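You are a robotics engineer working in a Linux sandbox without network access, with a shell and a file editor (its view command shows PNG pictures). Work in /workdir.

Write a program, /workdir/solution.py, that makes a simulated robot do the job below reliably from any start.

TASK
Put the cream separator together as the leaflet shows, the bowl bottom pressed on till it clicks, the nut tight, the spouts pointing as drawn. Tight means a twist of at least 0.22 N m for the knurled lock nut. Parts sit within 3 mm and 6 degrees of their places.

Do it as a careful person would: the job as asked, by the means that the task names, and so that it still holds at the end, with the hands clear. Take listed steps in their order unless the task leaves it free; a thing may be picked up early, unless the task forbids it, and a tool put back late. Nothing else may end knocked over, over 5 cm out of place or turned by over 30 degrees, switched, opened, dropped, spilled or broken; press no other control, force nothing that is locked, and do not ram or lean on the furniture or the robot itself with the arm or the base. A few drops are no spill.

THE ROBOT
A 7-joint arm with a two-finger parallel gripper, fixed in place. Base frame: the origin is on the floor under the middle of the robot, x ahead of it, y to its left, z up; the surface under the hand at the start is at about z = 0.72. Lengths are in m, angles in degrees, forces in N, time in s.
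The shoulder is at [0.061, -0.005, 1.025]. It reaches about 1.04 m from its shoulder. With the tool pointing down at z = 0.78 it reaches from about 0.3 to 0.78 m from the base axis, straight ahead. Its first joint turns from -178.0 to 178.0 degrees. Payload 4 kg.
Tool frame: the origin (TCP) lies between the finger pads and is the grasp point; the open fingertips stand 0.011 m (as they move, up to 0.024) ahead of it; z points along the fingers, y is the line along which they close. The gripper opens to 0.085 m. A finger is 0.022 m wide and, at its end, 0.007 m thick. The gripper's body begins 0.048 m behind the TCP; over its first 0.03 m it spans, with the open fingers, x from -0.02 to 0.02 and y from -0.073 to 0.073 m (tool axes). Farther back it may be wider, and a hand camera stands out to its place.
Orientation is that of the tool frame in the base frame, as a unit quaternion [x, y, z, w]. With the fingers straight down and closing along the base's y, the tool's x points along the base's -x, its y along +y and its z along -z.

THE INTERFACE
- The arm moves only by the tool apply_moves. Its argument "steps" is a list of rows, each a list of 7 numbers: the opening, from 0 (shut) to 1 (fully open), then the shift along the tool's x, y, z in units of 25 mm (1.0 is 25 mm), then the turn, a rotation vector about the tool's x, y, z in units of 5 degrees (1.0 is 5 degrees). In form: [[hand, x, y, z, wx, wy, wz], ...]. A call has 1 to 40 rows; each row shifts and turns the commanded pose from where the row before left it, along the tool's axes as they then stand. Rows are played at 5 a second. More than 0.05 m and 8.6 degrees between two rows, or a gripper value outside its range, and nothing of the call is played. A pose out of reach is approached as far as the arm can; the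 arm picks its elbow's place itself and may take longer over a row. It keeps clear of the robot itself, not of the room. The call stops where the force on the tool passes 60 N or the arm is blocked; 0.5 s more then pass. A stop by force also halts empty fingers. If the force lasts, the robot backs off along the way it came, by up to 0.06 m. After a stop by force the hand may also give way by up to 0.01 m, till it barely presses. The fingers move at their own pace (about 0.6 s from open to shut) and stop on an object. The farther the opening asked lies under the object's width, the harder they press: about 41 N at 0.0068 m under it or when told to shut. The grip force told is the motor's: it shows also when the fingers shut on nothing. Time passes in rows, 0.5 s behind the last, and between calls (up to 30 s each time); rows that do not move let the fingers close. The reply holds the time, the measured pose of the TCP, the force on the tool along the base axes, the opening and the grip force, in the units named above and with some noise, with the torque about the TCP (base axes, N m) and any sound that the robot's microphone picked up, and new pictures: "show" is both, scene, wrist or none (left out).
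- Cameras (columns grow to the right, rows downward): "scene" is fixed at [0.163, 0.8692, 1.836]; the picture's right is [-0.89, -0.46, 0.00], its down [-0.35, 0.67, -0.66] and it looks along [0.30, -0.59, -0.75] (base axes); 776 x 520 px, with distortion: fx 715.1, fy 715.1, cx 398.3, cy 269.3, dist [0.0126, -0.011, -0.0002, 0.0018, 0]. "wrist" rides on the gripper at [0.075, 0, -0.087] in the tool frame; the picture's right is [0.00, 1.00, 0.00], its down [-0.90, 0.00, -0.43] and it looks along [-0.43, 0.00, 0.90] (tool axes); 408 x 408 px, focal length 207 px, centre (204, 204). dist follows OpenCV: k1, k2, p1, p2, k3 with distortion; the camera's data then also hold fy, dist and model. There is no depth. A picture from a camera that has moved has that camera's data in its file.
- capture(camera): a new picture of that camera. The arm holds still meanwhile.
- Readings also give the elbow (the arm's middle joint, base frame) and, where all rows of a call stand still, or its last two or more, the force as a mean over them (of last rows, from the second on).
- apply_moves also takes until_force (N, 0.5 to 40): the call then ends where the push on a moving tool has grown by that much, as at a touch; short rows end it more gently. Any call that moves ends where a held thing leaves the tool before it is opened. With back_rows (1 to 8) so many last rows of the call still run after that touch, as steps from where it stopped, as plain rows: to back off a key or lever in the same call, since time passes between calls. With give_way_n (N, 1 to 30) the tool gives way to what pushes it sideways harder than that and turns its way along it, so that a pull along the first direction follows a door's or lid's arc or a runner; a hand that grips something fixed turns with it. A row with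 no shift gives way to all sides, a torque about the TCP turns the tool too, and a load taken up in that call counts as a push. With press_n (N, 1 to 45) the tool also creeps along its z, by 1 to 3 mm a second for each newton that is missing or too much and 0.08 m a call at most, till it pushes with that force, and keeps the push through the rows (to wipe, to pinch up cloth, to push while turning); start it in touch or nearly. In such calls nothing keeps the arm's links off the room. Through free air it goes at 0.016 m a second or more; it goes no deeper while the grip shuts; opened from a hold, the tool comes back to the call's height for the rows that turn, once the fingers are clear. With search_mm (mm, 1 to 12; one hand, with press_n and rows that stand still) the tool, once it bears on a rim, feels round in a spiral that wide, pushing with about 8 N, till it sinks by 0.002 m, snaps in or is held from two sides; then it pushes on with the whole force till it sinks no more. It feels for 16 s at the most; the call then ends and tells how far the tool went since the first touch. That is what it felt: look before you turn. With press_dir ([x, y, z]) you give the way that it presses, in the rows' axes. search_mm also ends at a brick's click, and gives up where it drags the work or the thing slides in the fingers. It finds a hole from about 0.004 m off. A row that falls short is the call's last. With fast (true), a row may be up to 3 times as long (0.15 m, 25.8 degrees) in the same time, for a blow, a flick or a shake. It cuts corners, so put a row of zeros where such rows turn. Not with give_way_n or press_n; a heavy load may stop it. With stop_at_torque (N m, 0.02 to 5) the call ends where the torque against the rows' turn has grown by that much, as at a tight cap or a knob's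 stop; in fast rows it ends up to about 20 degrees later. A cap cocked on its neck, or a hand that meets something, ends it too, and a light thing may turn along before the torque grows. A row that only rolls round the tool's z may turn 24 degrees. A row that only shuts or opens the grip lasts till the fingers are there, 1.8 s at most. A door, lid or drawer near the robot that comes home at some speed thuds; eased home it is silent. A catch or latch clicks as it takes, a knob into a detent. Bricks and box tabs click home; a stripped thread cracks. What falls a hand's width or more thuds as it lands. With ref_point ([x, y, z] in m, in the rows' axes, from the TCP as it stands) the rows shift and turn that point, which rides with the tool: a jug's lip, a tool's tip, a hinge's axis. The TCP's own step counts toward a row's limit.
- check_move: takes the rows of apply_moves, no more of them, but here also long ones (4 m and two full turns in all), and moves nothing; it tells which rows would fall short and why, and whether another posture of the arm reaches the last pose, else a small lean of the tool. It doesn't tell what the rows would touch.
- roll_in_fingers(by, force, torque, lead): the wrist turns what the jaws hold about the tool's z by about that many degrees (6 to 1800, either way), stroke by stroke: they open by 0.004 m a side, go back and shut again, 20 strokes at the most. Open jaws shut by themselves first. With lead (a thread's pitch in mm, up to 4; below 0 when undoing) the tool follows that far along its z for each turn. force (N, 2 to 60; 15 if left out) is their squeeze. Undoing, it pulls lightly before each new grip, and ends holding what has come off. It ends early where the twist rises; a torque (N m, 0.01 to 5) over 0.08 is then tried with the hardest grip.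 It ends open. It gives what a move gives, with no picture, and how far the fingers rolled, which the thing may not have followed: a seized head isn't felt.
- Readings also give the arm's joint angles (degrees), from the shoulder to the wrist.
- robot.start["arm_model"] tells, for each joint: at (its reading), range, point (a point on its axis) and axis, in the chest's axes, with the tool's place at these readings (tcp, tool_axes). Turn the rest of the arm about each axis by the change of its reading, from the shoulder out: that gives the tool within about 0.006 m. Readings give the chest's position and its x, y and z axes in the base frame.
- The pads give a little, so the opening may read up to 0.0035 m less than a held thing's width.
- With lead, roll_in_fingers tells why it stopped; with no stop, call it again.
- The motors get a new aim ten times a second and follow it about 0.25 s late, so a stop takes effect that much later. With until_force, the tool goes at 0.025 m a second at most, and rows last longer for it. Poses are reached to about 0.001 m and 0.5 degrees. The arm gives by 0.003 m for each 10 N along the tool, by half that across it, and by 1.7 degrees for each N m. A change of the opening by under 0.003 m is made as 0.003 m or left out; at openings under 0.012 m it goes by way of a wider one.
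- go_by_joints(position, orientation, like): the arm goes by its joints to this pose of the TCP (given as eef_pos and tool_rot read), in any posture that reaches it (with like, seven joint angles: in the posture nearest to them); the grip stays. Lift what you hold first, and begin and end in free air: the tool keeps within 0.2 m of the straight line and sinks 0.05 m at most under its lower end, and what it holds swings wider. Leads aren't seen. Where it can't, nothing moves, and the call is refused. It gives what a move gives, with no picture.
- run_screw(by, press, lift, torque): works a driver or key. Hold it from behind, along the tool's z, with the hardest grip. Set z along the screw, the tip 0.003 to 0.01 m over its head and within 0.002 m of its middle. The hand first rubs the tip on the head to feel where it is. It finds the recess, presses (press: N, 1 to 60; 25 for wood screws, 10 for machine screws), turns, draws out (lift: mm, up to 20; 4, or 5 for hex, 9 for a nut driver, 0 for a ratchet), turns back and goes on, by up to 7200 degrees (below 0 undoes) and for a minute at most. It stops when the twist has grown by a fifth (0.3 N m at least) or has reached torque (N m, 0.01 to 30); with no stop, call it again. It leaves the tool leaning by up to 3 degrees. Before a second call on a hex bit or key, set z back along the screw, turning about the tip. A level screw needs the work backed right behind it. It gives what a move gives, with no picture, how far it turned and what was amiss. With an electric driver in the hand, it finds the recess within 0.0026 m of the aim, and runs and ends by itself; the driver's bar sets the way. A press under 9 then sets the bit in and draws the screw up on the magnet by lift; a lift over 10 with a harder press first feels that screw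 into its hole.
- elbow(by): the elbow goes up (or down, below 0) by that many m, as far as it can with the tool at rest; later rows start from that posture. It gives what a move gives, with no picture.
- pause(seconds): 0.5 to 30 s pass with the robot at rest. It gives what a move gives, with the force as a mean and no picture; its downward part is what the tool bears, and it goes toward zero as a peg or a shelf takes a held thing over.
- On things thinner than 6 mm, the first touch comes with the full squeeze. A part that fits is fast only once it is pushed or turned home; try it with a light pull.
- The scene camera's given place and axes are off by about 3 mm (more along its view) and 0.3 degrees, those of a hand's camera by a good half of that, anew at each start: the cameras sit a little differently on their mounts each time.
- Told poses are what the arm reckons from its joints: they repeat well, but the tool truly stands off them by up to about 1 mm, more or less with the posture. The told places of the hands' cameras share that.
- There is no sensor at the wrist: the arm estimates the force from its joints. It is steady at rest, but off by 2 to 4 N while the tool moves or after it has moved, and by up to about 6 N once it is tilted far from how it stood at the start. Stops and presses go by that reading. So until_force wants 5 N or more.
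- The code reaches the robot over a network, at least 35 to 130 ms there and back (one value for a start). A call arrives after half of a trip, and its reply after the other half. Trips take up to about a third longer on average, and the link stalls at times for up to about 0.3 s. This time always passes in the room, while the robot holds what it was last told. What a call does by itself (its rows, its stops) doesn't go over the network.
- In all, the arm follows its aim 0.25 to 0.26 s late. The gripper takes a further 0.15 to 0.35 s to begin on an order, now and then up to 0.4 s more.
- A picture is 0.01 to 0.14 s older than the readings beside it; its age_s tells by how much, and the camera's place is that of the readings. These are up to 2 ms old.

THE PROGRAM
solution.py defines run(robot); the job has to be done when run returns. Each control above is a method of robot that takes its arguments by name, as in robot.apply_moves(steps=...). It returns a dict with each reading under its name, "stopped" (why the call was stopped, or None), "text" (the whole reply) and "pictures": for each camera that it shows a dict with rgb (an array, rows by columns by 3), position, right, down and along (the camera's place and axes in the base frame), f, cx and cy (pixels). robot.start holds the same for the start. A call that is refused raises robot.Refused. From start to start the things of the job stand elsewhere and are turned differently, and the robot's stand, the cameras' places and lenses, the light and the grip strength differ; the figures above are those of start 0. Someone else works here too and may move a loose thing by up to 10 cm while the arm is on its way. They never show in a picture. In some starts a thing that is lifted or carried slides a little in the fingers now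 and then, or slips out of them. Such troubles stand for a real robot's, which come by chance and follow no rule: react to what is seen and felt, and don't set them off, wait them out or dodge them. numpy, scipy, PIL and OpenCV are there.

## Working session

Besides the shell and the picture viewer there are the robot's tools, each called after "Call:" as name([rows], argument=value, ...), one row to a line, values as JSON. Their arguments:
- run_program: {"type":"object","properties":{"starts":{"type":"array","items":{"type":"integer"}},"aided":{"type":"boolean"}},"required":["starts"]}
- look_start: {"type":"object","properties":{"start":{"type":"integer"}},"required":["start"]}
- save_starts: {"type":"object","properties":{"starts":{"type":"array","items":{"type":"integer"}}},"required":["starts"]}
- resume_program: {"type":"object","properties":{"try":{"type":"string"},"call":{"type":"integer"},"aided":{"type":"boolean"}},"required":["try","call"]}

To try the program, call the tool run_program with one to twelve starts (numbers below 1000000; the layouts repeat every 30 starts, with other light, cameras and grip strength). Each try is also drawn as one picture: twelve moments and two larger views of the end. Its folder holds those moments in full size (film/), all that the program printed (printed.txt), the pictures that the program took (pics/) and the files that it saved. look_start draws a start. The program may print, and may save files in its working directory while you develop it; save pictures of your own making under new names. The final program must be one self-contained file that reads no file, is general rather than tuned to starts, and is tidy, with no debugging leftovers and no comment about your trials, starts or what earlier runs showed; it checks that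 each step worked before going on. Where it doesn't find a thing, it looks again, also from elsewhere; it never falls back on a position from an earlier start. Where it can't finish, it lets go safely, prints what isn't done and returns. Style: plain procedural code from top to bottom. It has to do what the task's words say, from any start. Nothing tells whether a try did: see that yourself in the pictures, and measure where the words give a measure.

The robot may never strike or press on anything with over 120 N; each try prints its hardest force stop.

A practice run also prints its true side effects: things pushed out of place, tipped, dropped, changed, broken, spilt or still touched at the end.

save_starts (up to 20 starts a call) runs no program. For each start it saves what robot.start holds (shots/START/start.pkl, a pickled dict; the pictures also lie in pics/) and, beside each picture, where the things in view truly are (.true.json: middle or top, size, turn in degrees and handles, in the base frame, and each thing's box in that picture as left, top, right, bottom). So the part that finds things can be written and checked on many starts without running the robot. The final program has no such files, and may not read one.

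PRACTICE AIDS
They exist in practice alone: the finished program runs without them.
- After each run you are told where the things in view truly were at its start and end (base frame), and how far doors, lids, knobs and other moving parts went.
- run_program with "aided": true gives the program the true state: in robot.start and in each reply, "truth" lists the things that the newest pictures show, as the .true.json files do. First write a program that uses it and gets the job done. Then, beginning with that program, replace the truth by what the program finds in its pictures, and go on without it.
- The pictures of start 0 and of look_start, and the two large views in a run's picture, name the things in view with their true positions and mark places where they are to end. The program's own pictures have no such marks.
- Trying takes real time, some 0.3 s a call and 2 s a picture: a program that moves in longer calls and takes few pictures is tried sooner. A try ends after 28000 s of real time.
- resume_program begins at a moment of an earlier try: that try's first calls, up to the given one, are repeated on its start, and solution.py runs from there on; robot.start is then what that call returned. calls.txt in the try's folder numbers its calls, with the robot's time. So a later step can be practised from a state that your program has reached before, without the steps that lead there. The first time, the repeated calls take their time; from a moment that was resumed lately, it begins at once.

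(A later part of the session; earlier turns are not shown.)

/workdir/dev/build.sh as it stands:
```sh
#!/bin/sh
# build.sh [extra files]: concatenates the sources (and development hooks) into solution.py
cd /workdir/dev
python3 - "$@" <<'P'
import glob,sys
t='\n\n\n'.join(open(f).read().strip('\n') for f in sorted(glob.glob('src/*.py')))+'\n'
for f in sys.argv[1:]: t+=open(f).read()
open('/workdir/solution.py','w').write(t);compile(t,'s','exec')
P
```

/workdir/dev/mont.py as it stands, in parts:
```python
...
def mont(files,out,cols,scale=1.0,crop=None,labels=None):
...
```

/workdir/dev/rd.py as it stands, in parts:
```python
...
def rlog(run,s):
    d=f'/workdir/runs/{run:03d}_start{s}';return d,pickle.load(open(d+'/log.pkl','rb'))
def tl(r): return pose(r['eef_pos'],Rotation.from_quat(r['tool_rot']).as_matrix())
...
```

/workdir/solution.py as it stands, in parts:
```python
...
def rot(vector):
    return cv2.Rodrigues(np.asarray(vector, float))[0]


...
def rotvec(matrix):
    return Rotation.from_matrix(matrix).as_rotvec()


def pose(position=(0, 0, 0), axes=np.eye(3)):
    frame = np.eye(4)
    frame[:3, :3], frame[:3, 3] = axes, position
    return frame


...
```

```bash
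cd /workdir/dev; python3 rd.py 10 5 | cut -c1-220; python3 - <<'E'
from rd import *
d,L=rlog(10,5);fs=sorted(glob.glob(d+'/pics/*_wrist.png'))[-9:]
mont(fs,'m1.png',5,0.95)
print([e[4]['text'] for e in L if e[0]=='call' and 'press_n' in e[3]][0][:700])
E
```

```text
0 start t0 (491.7,-89.8,1082.9) l0.0 h180.0 F[0, 0, 0] w85.3/0  
1 go_by t9 (450.3,100.6,1030.0) l7.9 h15.0 F[-2, -2, -1] w85.3/0  
  # calibrate  -> 0.5906648903376275 cpu 0.0
  # find_parts  -> ['(579.0,-35.1,720.7)l0.5h179'] cpu 0.5
3 go_by t11 (431.1,98.8,990.1) l0.0 h15.7 F[1, -2, 0] w85.3/0  
5 go_by t14 (432.7,348.3,987.4) l0.1 h43.7 F[0, -2, -1] w85.3/0  
7 go_by t16 (602.7,326.4,988.2) l14.7 h31.6 F[-1, -2, -1] w85.3/0  
9 go_by t19 (620.4,66.7,989.9) l15.2 h7.4 F[0, -1, 1] w85.3/0  
11 go_by t22 (618.3,-154.1,991.5) l15.1 h-14.8 F[0, -2, -1] w85.3/0  
13 go_by t24 (596.1,-363.3,992.8) l14.9 h-33.8 F[0, -2, 0] w85.3/0  
15 go_by t26 (426.4,-381.8,994.0) l0.3 h-45.8 F[0, -2, 0] w85.3/0  
17 go_by t29 (428.3,-141.7,992.0) l0.0 h-20.5 F[0, -1, 1] w85.3/0  
  # calibrate  -> 0.6657923341133646 cpu 0.1
  # find_parts  -> ['(579.1,-34.0,720.0)l0.7h-180', '(439.9,-29.4,721.2)l0.5h-0', '(427.0,226.7,738.5)l0.9h-0', '(589.5,228.3,738.3)l1.3h-0', '(589.8,147.3,738.4)l2.3h-0', '(507.5,308.8,738.7)l0.6h0', '(507.7,147.2,738.4
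  # survey  -> None cpu 22.6
  # plan_grip bowl bottom -> (0.0, '(0.0,0.0,46.5)l0.0h0') cpu 0.0
19 apply t54 (428.2,-141.6,992.1) l0.2 h-20.5 F[0, -1, 0] w29.5/0   mean force=[-0.48, -0.84, 0.34] joints allow a turn about the tool's z of=[190.0, -240.0]
20 go_by t55 (441.0,-29.0,889.7) l0.5 h0.1 F[-1, -1, -1] w29.5/0  
    fit bowl bottom v[21] q0.63 (440.0,-28.4,719.0) l0.7 h0.0 d[0.1, 0.9, -2.1] 
22 apply t58 (439.3,-29.4,827.6) l0.5 h-0.1 F[1, -1, 0] w29.5/0   joints allow a turn about the tool's z of=[250.0, -240.0]
    fit bowl bottom v[21, 23] q0.63 (439.9,-28.6,719.3) l0.5 h0.0 d[-0.0, -0.2, 0.2] 
24 apply t59 (440.3,-28.6,821.5) l0.5 h0.0 F[0, 0, 0] w29.5/0   joints allow a turn about the tool's z of=[240.0, -240.0]
25 apply t62 (440.5,-29.2,765.4) l0.5 h0.0 F[-1, -1, 1] w29.5/0 {'until_force': 7}  joints allow a turn about the tool's z of=[240.0, -230.0]
26 apply t64 (440.3,-29.3,765.8) l0.5 h0.0 F[0, -1, 1] w15.5/31   mean force=[-0.53, -1.23, 0.84] joints allow a turn about the tool's z of=[240.0, -230.0]
27 apply t65 (440.3,-30.0,795.8) l0.5 h-0.1 F[-1, -1, 0] w15.5/31   joints allow a turn about the tool's z of=[240.0, -230.0]
28 apply t66 (440.3,-29.4,836.7) l0.5 h0.0 F[0, -1, -2] w15.5/31   joints allow a turn about the tool's z of=[250.0, -240.0]
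    fit bowl bottom v[29] q0.75 (439.9,-28.9,790.5) l0.4 h0.0 d[0.1, -0.3, 0.7] 
  # take bowl bottom -> None cpu 0.1
30 go_by t68 (440.7,-29.5,900.3) l0.5 h0.0 F[0, -2, -2] w15.5/31  
31 go_by t70 (547.9,-32.4,900.7) l0.6 h-3.0 F[0, -1, -1] w15.5/32  
    fit bowl bottom v[32] q0.81 (548.4,-32.3,855.8) l0.2 h-3.0 d[0.7, -0.3, 0.7] 
    fit base v[32] q0.55 (579.5,-34.1,720.2) l0.5 h-179.7 d[0.4, -0.1, 0.2] err[-0.5, 0.5, 0.2] z720.0 tilt0
33 apply t72 (578.9,-33.8,881.2) l0.6 h-3.6 F[-1, 0, 0] w15.5/31   joints allow a turn about the tool's z of=[220.0, -220.0]
    fit bowl bottom v[34] q0.80 (579.6,-33.9,836.9) l0.3 h-3.4 d[0.2, 0.0, 0.4] 
35 apply t74 (579.1,-34.5,872.7) l0.8 h-3.0 F[-3, -2, 0] w15.5/31 {'until_force': 7}  joints allow a turn about the tool's z of=[220.0, -220.0]
36 apply t75 (578.2,-33.8,867.6) l1.3 h-3.6 F[0, 0, 0] w15.5/32 {'until_force': 7}  joints allow a turn about the tool's z of=[220.0, -220.0]
37 apply t78 (579.0,-34.0,853.3) l0.7 h-3.1 F[1, -1, 0] w15.5/32 {'until_force': 7} stopped in row 12: the force on the tool changed by as much as was asked; the commanded pose now lies on the row's line, as far along as
38 apply t80 (579.4,-34.1,851.6) l1.2 h-3.2 F[-14, -2, 44] w15.5/32 {'press_n': 45}  mean force=[-10.93, -2.2, 33.88] joints allow a turn about the tool's z of=[220.0, -220.0] heard=snap
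39 apply t82 (579.5,-34.0,851.6) l0.9 h-3.2 F[1, -2, 0] w29.5/0   mean force=[0.4, -1.85, -0.22] joints allow a turn about the tool's z of=[220.0, -220.0]
40 apply t84 (579.0,-34.1,854.9) l0.8 h-3.0 F[0, -2, 0] w29.2/0   joints allow a turn about the tool's z of=[220.0, -220.0]
41 apply t86 (578.7,-34.3,923.8) l0.8 h-3.0 F[-1, 0, 0] w29.2/0   joints allow a turn about the tool's z of=[220.0, -220.0]
    fit bowl bottom v[42] q0.72 (579.7,-34.0,807.9) l0.7 h-3.2 d[0.3, 0.1, -0.1] 
  # put bowl bottom -> None cpu 0.1
  # plan_grip rubber ring -> (0.0, '(0.0,0.0,17.5)l0.0h40') cpu 0.0
43 apply t88 (578.7,-34.2,923.4) l0.7 h-3.0 F[-1, 0, 1] w71.3/0   mean force=[-0.79, -0.27, 0.59] joints allow a turn about the tool's z of=[220.0, -220.0]
44 go_by t89 (578.8,-34.6,960.0) l0.8 h-3.0 F[0, 1, 0] w71.3/0  
45 go_by t92 (427.6,228.2,960.1) l0.8 h40.1 F[0, -1, 0] w71.3/0  
46 go_by t94 (427.4,227.8,833.1) l1.1 h40.0 F[-1, -1, 0] w71.3/0  
    fit rubber ring v[47] q0.66 (427.7,228.3,736.8) l0.9 h-0.0 d[0.7, 1.7, -1.7] err[-0.3, 0.3, 1.8] z735.0 tilt0
48 apply t96 (428.2,228.2,770.1) l1.1 h40.0 F[-1, 0, 1] w71.3/0   joints allow a turn about the tool's z of=[240.0, -220.0]
    fit rubber ring v[47, 49] q0.68 (427.3,228.3,735.5) l0.4 h-0.0 d[-0.4, -0.0, -1.3] err[-0.7, 0.3, 0.5] z735.0 tilt0
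50 apply t97 (427.7,227.9,763.5) l0.6 h40.0 F[0, -1, 2] w71.3/0   joints allow a turn about the tool's z of=[240.0, -220.0]
51 apply t98 (426.5,228.1,752.4) l0.6 h40.0 F[-2, -1, 0] w71.3/0 {'until_force': 7}  joints allow a turn about the tool's z of=[240.0, -230.0]
52 apply t100 (428.2,227.9,754.3) l0.1 h39.9 F[0, -2, 5] w57.6/2   mean force=[-0.35, -1.6, 3.35] joints allow a turn about the tool's z of=[240.0, -230.0]
53 apply t101 (427.1,229.1,782.8) l0.3 h40.0 F[-1, -1, -1] w57.2/0   joints allow a turn about the tool's z of=[240.0, -230.0]
54 apply t102 (427.3,229.0,822.9) l0.3 h40.0 F[0, 0, -1] w57.2/0   joints allow a turn about the tool's z of=[240.0, -230.0]
    fit rubber ring v[55] q0.09 (428.7,228.1,801.6) l1.9 h0.1 d[2.4, -1.2, -1.8] err[0.7, -0.9, 66.6] z735.0 tilt0
  # take rubber ring -> not in the hand cpu 0.2
t: 80.3
eef_pos: [0.5794, -0.0341, 0.8516]
tool_rot: [1.0, -0.028, 0.01, -0.001]
ft_force: [-14.2, -2.5, 43.6]
mean force: [-10.93, -2.2, 33.88]
ft_torque: [0.13, 0.48, 0.04]
width: 0.0155
gripper_force: 31.5
joint angles: [-3.6, 39.1, 0.7, 88.2, -0.8, 51.6, 1.5]
elbow: [0.325, -0.0221, 1.351]
joints allow a turn about the tool's z of: [220.0, -220.0]
chest position: [-0.001, 0.0, 1.025]
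chest axes: [[1.0, 0.0, 0.0012], [0.0, 1.0, 0.0], [-0.0012, 0.0, 1.0]]
heard: snap
```

View /workdir/dev/m1.png

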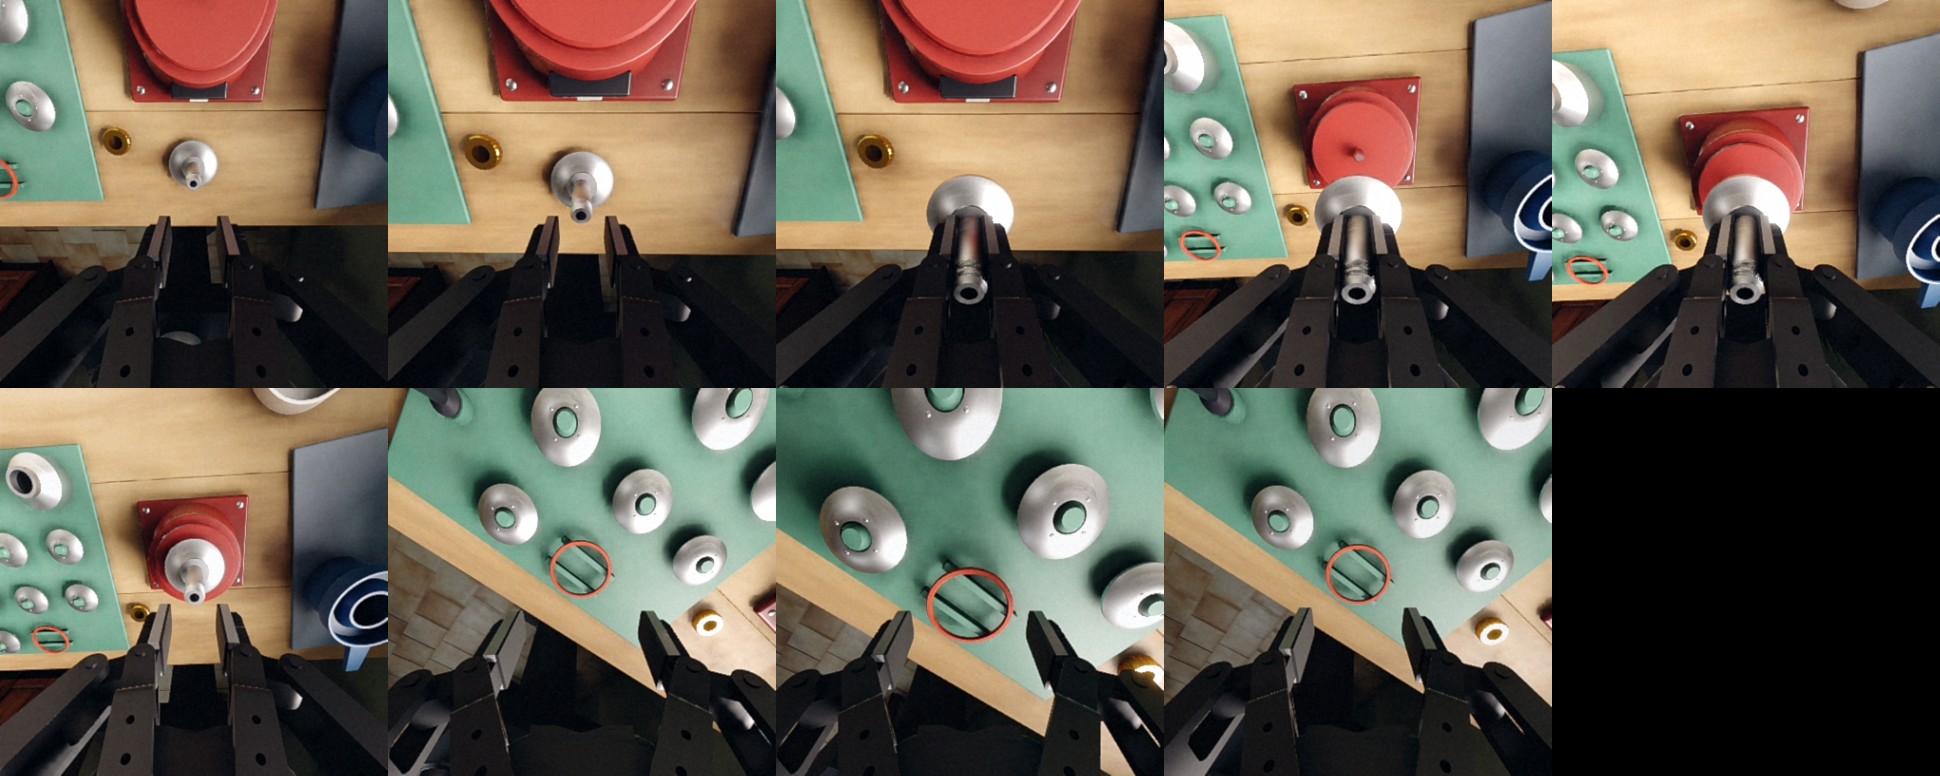

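```bash
cd /workdir/dev
python3 - <<'E'
from rd import *
d,L=rlog(10,5)
C={e[1]:e for e in L if e[0]=='call'}
print(C[37][4]['stopped'])
for n in (39,40): print(n,np.round(C[n][3]['steps'],2).tolist(),[l for l in C[n][4]['text'].split('\n') if not l.startswith(('chest','elbow','joint'))])
aim=None
for n in range(17,55):
    _,_,c,a,r=C[n]
    if c=='go_by_joints': aim=pose(a['position'],Rotation.from_quat(a['orientation']).as_matrix())
    else:
        for s in a['steps']: aim=aim@pose(np.array(s[1:4])*0.025,rot(np.radians(s[4:])*5))
    m=tl(r)
    print(n,c[:5],'pic' if 'show' in a else '',np.round((m-aim)[:3,3]*1000,1),np.round(np.degrees(rotvec(m[:3,:3]@aim[:3,:3].T)),1),r['joint angles'])
    if r['stopped'] or 'press_n' in a: aim=m
E
```

```text
stopped in row 12: the force on the tool changed by as much as was asked; the commanded pose now lies on the row's line, as far along as the tool got
39 [[0.35, 0.0, 0.0, 0.0, 0.0, 0.0, 0.0], [0.35, 0.0, 0.0, 0.0, 0.0, 0.0, 0.0]] ['t: 82.5', 'eef_pos: [0.5795, -0.034, 0.8516]', 'tool_rot: [1.0, -0.028, 0.008, -0.001]', 'ft_force: [0.6, -1.8, -0.2]', 'mean force: [0.4, -1.85, -0.22]', 'ft_torque: [0.11, 0.04, 0.03]', 'width: 0.0295', 'gripper_force: 0.2']
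40 [[0.35, 0.0, -0.0, -0.3, 0.0, 0.0, 0.0], [0.35, 0.0, -0.0, -0.3, 0.0, 0.0, 0.0], [0.35, 0.0, -0.0, -0.3, 0.0, 0.0, 0.0], [0.35, 0.0, -0.0, -0.3, 0.0, 0.0, 0.0]] ['t: 84.5', 'eef_pos: [0.579, -0.0341, 0.8549]', 'tool_rot: [1.0, -0.026, 0.006, -0.003]', 'ft_force: [0.5, -2.0, -0.5]', 'ft_torque: [0.43, 0.11, -0.13]', 'width: 0.0292', 'gripper_force: 0.1']
17 go_by  [-0.3 -0.1  0.2] [ 0.   0.  -0.1] [-20.5, 14.9, 0.9, 99.5, -0.3, 65.6, 1.1]
18 apply pic [-0.4  0.   0.3] [ 0.1 -0.  -0.1] [-20.6, 14.9, 0.9, 99.4, -0.4, 65.7, 1.1]
19 apply  [-0.4  0.   0.3] [ 0.1  0.1 -0.1] [-20.6, 14.9, 0.9, 99.4, -0.4, 65.7, 1.1]
20 go_by  [-0.1 -0.2 -0. ] [-0.2 -0.1  0.1] [-4.4, 21.7, -0.2, 111.8, 0.6, 46.7, 3.9]
21 apply pic [-0.  -0.2  0.1] [-0.  -0.1  0. ] [-4.5, 21.7, -0.2, 111.8, 0.5, 46.7, 3.9]
22 apply  [-0.7  0.1  0.1] [-0.3  0.1 -0.1] [-5.3, 28.5, -0.5, 116.4, -0.2, 35.3, 5.0]
23 apply pic [-0.4 -0.5 -0.1] [-0.   0.2 -0. ] [-5.8, 28.7, -0.8, 116.2, -0.5, 35.4, 5.5]
24 apply  [-0.1  0.4  0.6] [-0.1 -0.1 -0. ] [-5.4, 29.2, -0.6, 117.0, -0.3, 33.6, 5.1]
25 apply  [0.4 0.2 0.2] [-0.1 -0.2 -0. ] [-5.5, 36.9, -0.6, 118.9, -0.4, 24.1, 5.3]
26 apply  [0.2 0.1 0.6] [-0.1 -0.3 -0. ] [-5.5, 36.8, -0.6, 119.0, -0.4, 24.1, 5.3]
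27 apply  [ 0.1 -0.6  0.6] [-0.1 -0.2 -0.1] [-5.7, 32.6, -0.7, 118.0, -0.4, 29.3, 5.3]
28 apply  [-0.1  0.1  1.5] [-0.1 -0.3 -0. ] [-5.6, 27.4, -0.7, 116.0, -0.3, 36.5, 5.2]
29 apply pic [-0.1  0.3  1.1] [-0.1 -0.2 -0. ] [-5.6, 27.4, -0.7, 116.0, -0.3, 36.4, 5.2]
30 go_by  [ 0.4 -0.3  0.3] [ 0.  -0.1 -0. ] [-5.6, 20.4, -0.8, 111.4, -0.4, 48.1, 5.1]
31 go_by  [-0.3 -0.1 -0.1] [0.2 0.  0.2] [-4.0, 32.0, 0.4, 91.0, -0.9, 56.5, 1.8]
32 apply pic [-0.4 -0.   0.1] [0.2 0.  0.2] [-4.0, 32.0, 0.4, 91.1, -0.9, 56.5, 1.8]
33 apply  [-0.3  0.5 -0.1] [ 0.2  0.2 -0.1] [-3.8, 37.0, 0.7, 85.8, -1.1, 56.8, 1.4]
34 apply pic [-0.5  0.4  0.3] [ 0.1  0.1 -0. ] [-3.8, 36.9, 0.7, 85.9, -1.1, 56.7, 1.4]
35 apply  [ 0.2 -0.1  0. ] [-0.2  0.2  0.2] [-3.5, 37.4, 0.8, 86.7, -0.6, 55.0, 1.4]
36 apply  [ 0.1  0.1 -0.1] [ 0.1 -0.1 -0.2] [-4.0, 37.5, 0.5, 87.6, -1.3, 53.7, 1.6]
37 apply  [0.7 0.1 8.5] [ 0.1  0.2 -0.1] [-3.8, 39.1, 0.6, 87.8, -1.0, 52.5, 1.8]
38 apply  [ 0.4 -0.1 -1.7] [-0.2 -0.6 -0.1] [-3.6, 39.1, 0.7, 88.2, -0.8, 51.6, 1.5]
39 apply  [0.1 0.1 0. ] [0.  0.2 0. ] [-3.5, 39.1, 0.8, 88.2, -0.8, 51.9, 1.4]
40 apply  [ -0.3  -0.  -26.7] [0.2 0.5 0.2] [-3.7, 38.9, 0.6, 87.8, -0.9, 52.7, 1.8]
41 apply  [ -0.   -0.5 -26.8] [0.2 0.5 0.2] [-3.7, 33.9, 0.7, 82.7, -0.8, 62.7, 1.6]
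42 apply pic [ -0.   -0.3 -27.1] [0.2 0.5 0.2] [-3.7, 34.0, 0.7, 82.6, -0.8, 62.8, 1.6]
43 apply  [ -0.   -0.4 -27.2] [0.2 0.6 0.2] [-3.7, 34.0, 0.7, 82.6, -0.8, 62.8, 1.6]
44 go_by  [ 0.1 -0.4  0. ] [-0.  -0.1 -0. ] [-3.7, 31.9, 0.8, 79.0, -0.8, 68.4, 1.6]
45 go_by  [-0.2  0.2  0.1] [-0.  -0.3  0.1] [32.2, 21.9, 0.3, 95.6, 0.5, 63.0, 7.9]
46 go_by  [-0.4 -0.2  0.1] [-0.1 -0.  -0. ] [31.9, 33.0, -0.1, 105.5, 0.8, 42.5, 7.4]
47 apply pic [-0.2 -0.1  0.6] [-0.1 -0.  -0. ] [31.9, 32.9, -0.1, 105.5, 0.8, 42.5, 7.4]
48 apply  [ 0.2  0.2 -0.6] [ 0.  -0.1 -0. ] [29.8, 39.7, -1.5, 109.3, -0.1, 30.5, 9.1]
49 apply pic [ 0.1  0.2 -0.2] [ 0.  -0.1 -0. ] [29.9, 39.6, -1.5, 109.3, -0.1, 30.5, 9.0]
50 apply  [ 0.3 -0.3  0.3] [-0.1  0.  -0. ] [31.2, 40.8, -0.6, 108.4, 0.4, 31.3, 8.0]
51 apply  [-0.6 -0.6 -0.4] [-0.2  0.2 -0. ] [31.2, 42.2, -0.6, 108.7, 0.4, 29.7, 8.0]
52 apply  [ 1.1 -0.8  1.5] [-0.  -0.3 -0.2] [31.3, 41.9, -0.4, 109.0, 0.5, 29.3, 7.9]
53 apply  [-0.1  0.5  0.1] [ 0.  -0.1 -0. ] [31.2, 38.4, -0.7, 108.2, 0.5, 33.6, 7.8]
54 apply  [0.  0.3 0.2] [ 0.  -0.1 -0. ] [31.1, 33.8, -0.9, 106.7, 0.6, 39.8, 7.7]
```

```bash
cd /workdir/dev; ls; wc src/*; cat build.sh
```

```text
build.sh
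bundle.pkl
bundle.py
cands.pkl
ex1.py
ex2.py
ex3.py
ex4.py
found.pkl
geo.py
gm.py
hook.py
hough.py
kin.py
leaf.py
lg.py
m1.png
m2.png
m3.png
mont.py
p1.py
prof.py
rd.py
src
t1.py
t10.py
t11.py
t12.py
t13.py
t2.py
t3.py
t4.py
t5.py
t6.py
t7.py
t8.py
t9.py
vis.py
xlib.py
   26   182  1268 src/a_head.py
  136  1177  8377 src/b_shapes.py
   67   238  1882 src/c_geom.py
  202  1430 11078 src/d_vision.py
  150  1078  8077 src/e_find.py
  151  1011  7660 src/f_arm.py
  229  1305 10450 src/g_steps.py
  961  6421 48792 total
#!/bin/sh
# build.sh [extra files]: concatenates the sources (and development hooks) into solution.py
cd /workdir/dev
python3 - "$@" <<'P'
import glob,sys
t='\n\n\n'.join(open(f).read().strip('\n') for f in sorted(glob.glob('src/*.py')))+'\n'
for f in sys.argv[1:]: t+=open(f).read()
open('/workdir/solution.py','w').write(t);compile(t,'s','exec')
P
```

```bash
cd /workdir/dev; cat src/a_head.py src/b_shapes.py src/c_geom.py
```

```text
"""Assembles the cream separator as its leaflet shows.

Every part is described by its turned profile. The parts are found by fitting
their edges to pictures, taken in the order of the leaflet, measured in the
hand, set down by feel, and checked in their seats before the next one follows.
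"""
import cv2
import numpy as np
from scipy.ndimage import maximum_filter
from scipy.optimize import linear_sum_assignment
from scipy.spatial.transform import Rotation

MM = 0.001
UP = np.array([0.0, 0.0, 1.0])
DOWN = np.diag([1.0, -1.0, -1.0, 1.0])          # turns an upright frame into a tool that points down
TABLE = 0.72                                    # height of the table
TRAY = 0.007                                    # thickness of the mats
WALL = 0.6                                      # how far the wall's curtain is to the right of the base
SHOULDER = np.array([0.061, -0.005, 1.025])
WRIST = 0.31                                    # from the TCP back to the wrist
SPAN = 0.085                                    # the gripper's full opening
CELL = 0.002                                    # mesh of the grid on which parts are searched for
FAINT = 0.01                                    # slope of brightness at which an edge begins to count

STATE = {}


# The parts, in mm from the middle of their feet. "solid" is the cross-section (radius, height),
# "rims" are circular edges (radius, height), "walls" are cylinders (radius, from, to), "lines"
# are straight edges, and "tints" are circles (radius, height) of a known colour. The first two
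# rims are searched for with the foot about "foot" mm over the table.
PARTS = {
    "base": dict(
        solid=[(0, 0), (56, 0), (51.5, 78), (43.2, 78), (43.2, 86), (4.3, 86), (4.3, 99), (3, 100), (0, 100)],
        rims=[(51.6, 77.8), (43.2, 85.8), (43.3, 78), (3.2, 100), (4.6, 86.2)], walls=[(4.3, 87, 98)],
        lines=[((-66, -74, 7), (66, -74, 7)), ((-66, 74, 7), (66, 74, 7)),
               ((-66, -74, 7), (-66, 74, 7)), ((66, -74, 7), (66, 74, 7))],
        tints=[(20, 86, "red"), (35, 86, "red")], mark=((61, -22, 47), (61, 22, 47), "black"), foot=0),
    "bowl bottom": dict(
        solid=[(0, 0), (28, 0), (31, 9.3), (14.5, 20.4), (7.7, 20.4), (7.7, 71), (6.5, 72), (3.5, 72), (3.5, 40),
               (0, 40)],
        rims=[(31.1, 9.3), (3.5, 71.8), (14.6, 20.4), (6.6, 71.8)], walls=[(7.7, 22, 70)],
        tints=[(22, 16, "steel"), (1.5, 72, "dark")], foot=2),
    "rubber ring": dict(
        solid=[(26.3, 1), (28.4, 0), (30.5, 1), (30.5, 3), (28.4, 4), (26.3, 3)],
        rims=[(30.6, 1.8), (26, 2)],
        tints=[(28.4, 3, "rubber"), (20, 3, "green")], foot=15),
    "cone disc": dict(
        solid=[(8.4, 8.5), (25, 0), (25, 2), (8.4, 10.5)],
        rims=[(25.1, 0.9), (8.4, 10.3)],
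        tints=[(17, 6, "steel"), (2, 14, "green")], foot=18),
    "top disc": dict(
        solid=[(8.2, 8.5), (25, 0), (25, 2), (11.3, 10), (11.3, 21.4), (8.2, 21.4)],
        rims=[(25.1, 1.6), (8, 21.4), (11.4, 21.4)], walls=[(11.3, 12, 20)],
        tints=[(18, 6, "white")], foot=5),
    "bowl hood": dict(
        solid=[(27, 0), (30, 0), (30, 25.3), (15.6, 40), (15.6, 45.6), (11.3, 45.6), (11.3, 37), (27, 24)],
        rims=[(30.1, 25.2), (11.2, 45.6), (15.6, 45.4), (30, 0)], walls=[(30, 1, 24)],
        tints=[(22, 34, "steel"), (5, 46, "dark")], foot=4),
    "lock nut": dict(
        solid=[(7.5, 0), (15.3, 0), (15.3, 11), (14, 12), (7.5, 12)],
        rims=[(15.3, 10.8), (7.4, 12), (15.4, 0.8)], walls=[(15.3, 1, 11)],
        tints=[(11.5, 12, "brass"), (3, 12, "dark")], foot=4),
    "skim milk spout": dict(
        solid=[(44, 0), (47.7, 0), (47.7, 54), (55, 54), (55, 77), (51.5, 77), (51.5, 59), (38, 59),
               (27, 73.2), (23.2, 73.2), (35, 56), (44, 56)],
        rims=[(55.2, 76.7), (51.4, 76.4), (23.2, 73), (27.2, 73.2), (47.7, 0), (54.8, 54.5)],
        walls=[(55, 55, 76), (47.7, 1, 52)],
        lines=[((57, -13, 70), (121, -9, 58)), ((57, 13, 70), (121, 9, 58))],
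        tints=[(44, 60, "blue"), (32, 67, "blue")], mark=((66, 0, 66), (114, 0, 58), "blue"), foot=5),
    "cream spout": dict(
        solid=[(46, 0), (50, 0), (50, 5), (55, 5), (55, 29), (51.5, 29), (51.5, 10), (35.7, 10), (23.2, 23.2),
               (19.2, 23.2), (33, 7), (46, 7)],
        rims=[(55.3, 29), (51.3, 28.6), (19.1, 23), (23.4, 23.2), (35.7, 10), (54.5, 5.6)], walls=[(55.1, 6, 28)],
        lines=[((57, -10, 22), (121, -6, 10)), ((57, 10, 22), (121, 6, 10))],
        tints=[(29, 17, "yellow")], mark=((66, 0, 19), (114, 0, 10), "yellow"), foot=5),
    "float chamber": dict(
        solid=[(2.5, 0), (50, 0), (50, 6), (55, 6), (55, 35), (51.5, 35), (51.5, 10), (33, 10), (33, 15),
               (30, 15), (30, 10), (2.5, 10)],
        rims=[(55.3, 35), (51.3, 34.4), (2.6, 9.9), (33, 15.3), (55, 6.4)], walls=[(55.1, 7, 34)],
        tints=[(15, 10, "steel")], foot=5),
    "float": dict(
        solid=[(0, 0), (28, 0), (28, 14), (8, 15), (8, 17), (0, 17)],
        rims=[(27.8, 13.8), (27.6, 1.2)], walls=[(27.9, 2, 13)],
        tints=[(18, 15, "orange"), (4, 17, "orange")], foot=4),
    "milk tank": dict(
        solid=[(5.5, 0), (50, 0), (50, 5), (58, 6), (74, 22), (80.5, 82), (76.8, 82), (70, 24), (55, 9), (11, 9),
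               (8.5, 20.5), (5.5, 20.5)],
        rims=[(81, 82), (76.4, 82), (5.5, 20.5)],
        tints=[(35, 9, "steel"), (2, 20.5, "dark")], foot=4),
    "tap pin": dict(
        solid=[(0, 0), (4, 0), (4, 13), (9.6, 13), (9.6, 16), (4, 21), (4, 79), (9.6, 80), (9.6, 97), (0, 97)],
        rims=[(9.6, 95.5), (9.4, 79.5), (9.8, 15)], walls=[(9.6, 81, 94), (4, 22, 78)],
        tints=[(5, 97, "black")], foot=8),
    "finger pads": dict(
        solid=[(0, 0)], rims=[],
        lines=[((x, side * y, z), (u, side * v, w)) for side in (-1, 1) for x, y, z, u, v, w in (
            (-11, 42.8, 5, -11, 42.8, -21), (-10, 41.3, 7, 11, 40.9, 7),
            (11.3, 41, 7, 11.3, 50, 7), (11, 44, 7, 11, 44, -24))]),
}

# The parts in the order of the leaflet.
ORDER = ["bowl bottom", "rubber ring"] + 6 * ["cone disc"] + [
    "top disc", "bowl hood", "lock nut", "skim milk spout", "cream spout", "float chamber", "float",
    "milk tank", "tap pin"]

# The room that a part takes, as upright cylinders (offset along x, radius, from, to), where one is too coarse.
BULK = {
    "base": [(0, 57, 0, 86), (0, 5, 0, 100), (0, 90, 0, 9), (40, 38, 0, 50)],
    "bowl bottom": [(0, 31, 0, 20), (0, 8, 0, 72)],
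    "top disc": [(0, 25, 0, 8), (0, 12, 0, 22)],
    "skim milk spout": [(0, 56, 0, 77), (66, 14, 54, 72), (88, 14, 52, 68), (110, 14, 48, 64)],
    "cream spout": [(0, 56, 0, 29), (66, 12, 6, 24), (88, 12, 4, 20), (110, 14, 0, 16)],
}

# How the parts are held, in mm: by a stretch of that "width", across the middle or on a "wall" (radius,
# slope in degrees), with the fingertips at one of the heights "tips". The jaws open by "play" and shut by
# "squeeze". In the separator the fingertips cannot go under "floor".
GRIPS = {
    "bowl bottom": dict(width=15.4, tips=(22,), play=14, squeeze=9, floor=20),
    "rubber ring": dict(width=61, tips=(-1,), play=10, squeeze=4, floor=1.5),
    "cone disc": dict(width=50, tips=(-3.5,), play=10, squeeze=7, floor=0),
    "top disc": dict(width=22, tips=(12.5,), play=14, squeeze=7, floor=10),
    "bowl hood": dict(width=60, tips=(12,), play=10, squeeze=7, floor=0),
    "lock nut": dict(width=30.5, tips=(3, 6), play=10, squeeze=7, floor=0),
    "skim milk spout": dict(width=4, wall=(53, 0), tips=(63,), play=10, squeeze=4, floor=0),
    "cream spout": dict(width=4, wall=(53, 0), tips=(14,), play=10, squeeze=4, floor=0),
    "float chamber": dict(width=4, wall=(53, 0), tips=(16,), play=12, squeeze=4, floor=0),
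    "float": dict(width=56, tips=(7.5,), play=9, squeeze=7, floor=6),
    "milk tank": dict(width=4, wall=(75.5, 6), tips=(56,), play=16, squeeze=4, floor=0),
    "tap pin": dict(width=19, tips=(79,), play=14, squeeze=7, floor=0),
}

# Where the parts go: the part that takes them, the height of their feet over the table in mm when they
# are seated and when they begin to fit closely, and which way they point from the base's front.
SEATS = {
    "bowl bottom": dict(on="base", height=88, mouth=100),
    "rubber ring": dict(on="bowl bottom", height=97.5, mouth=106),
    "cone disc": dict(on="bowl bottom", height=103, mouth=152),
    "top disc": dict(on="bowl bottom", height=117, mouth=152),
    "bowl hood": dict(on="bowl bottom", height=101, mouth=121),
    "lock nut": dict(on="bowl bottom", height=147, mouth=160),
    "skim milk spout": dict(on="base", height=78, mouth=86, points=-90),
    "cream spout": dict(on="skim milk spout", height=150, mouth=155, points=0),
    "float chamber": dict(on="cream spout", height=173, mouth=179),
    "float": dict(on="float chamber", height=183, mouth=188),
    "milk tank": dict(on="float chamber", height=203, mouth=208),
    "tap pin": dict(on="milk tank", height=210, mouth=224),
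}
DISC_STEP = 2.3

# Ranges of log(red / green), log(blue / green) and log(brightness).
TINTS = dict(
    black=((-0.3, -0.2, -9), (0.3, 0.5, -0.7)), dark=((-9, -9, -9), (9, 9, -0.6)),
    blue=((-2, 0.25, -9), (-0.35, 1, 1)), brass=((0.05, -1.6, -1.4), (0.5, -0.6, 1)),
    green=((-0.7, -0.2, -1.5), (-0.1, 0.05, 1)), orange=((0.18, -1.5, -0.4), (0.7, -0.25, 1)),
    red=((0.45, -0.2, -1.3), (1.4, 0.15, 1)), rubber=((0.22, -0.35, -1), (0.9, 0, 1)),
    steel=((-0.12, -0.08, -1.2), (0.08, 0.08, 1)), white=((-0.07, -0.07, -0.3), (0.07, 0.07, 1)),
    yellow=((0, -1.6, -9), (0.35, -0.35, 1)))

# The leaflet: its width, and how far back and up its upper edge lies from the lower one.
SHEET = (0.42, 0.177, 0.238)
def rot(vector):
    return cv2.Rodrigues(np.asarray(vector, float))[0]


def rot_z(degrees):
    return rot(UP * np.radians(degrees))


def rotvec(matrix):
    return Rotation.from_matrix(matrix).as_rotvec()


def pose(position=(0, 0, 0), axes=np.eye(3)):
    frame = np.eye(4)
    frame[:3, :3], frame[:3, 3] = axes, position
    return frame


def inverse(frame):
    return pose(-frame[:3, :3].T @ frame[:3, 3], frame[:3, :3].T)


def apply(frame, points):
    return points @ frame[:3, :3].T + frame[:3, 3]


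def shifted(frame, by):
    return pose(frame[:3, 3] + by, frame[:3, :3])


def wrap(degrees):
    return (degrees + 180) % 360 - 180


def heading(frame):
    return np.degrees(np.arctan2(frame[1, 0] - frame[0, 1], frame[0, 0] + frame[1, 1]))


def lean(frame):
    return np.degrees(np.arccos(np.clip(frame[2, 2], -1, 1)))


def apart(a, b):
    return np.linalg.norm(a[:2, 3] - b[:2, 3])


def circle(radius, height, count):
    angle = np.linspace(0, 2 * np.pi, count, endpoint=False)
    return np.c_[radius * np.cos(angle), radius * np.sin(angle), np.full(count, height)]


def fingertip(width):
    """How far the fingertips stand ahead of the TCP at this opening."""
    return np.sqrt(0.0571 ** 2 - (width / 2 - 0.0049) ** 2) - 0.0325


def hand_boxes(width):
    """Pads, finger links and body of the gripper as boxes (low and high corner) in the tool frame."""
    tip, gap = fingertip(width), width / 2
    boxes = [((-0.02, -0.073, -0.1), (0.02, 0.073, -0.053))]
    for half, near, far, back, front in ((0.0112, 0, 0.0075, 0.042, 0), (0.0112, 0, 0.015, 0.05, 0.022),
                                         (0.0135, 0.005, 0.036, 0.075, 0.046)):
        boxes.append(((-half, gap + near, tip - back), (half, gap + far, tip - front)))
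        boxes.append(((-half, -gap - far, tip - back), (half, -gap - near, tip - front)))
    return np.array(boxes)
```

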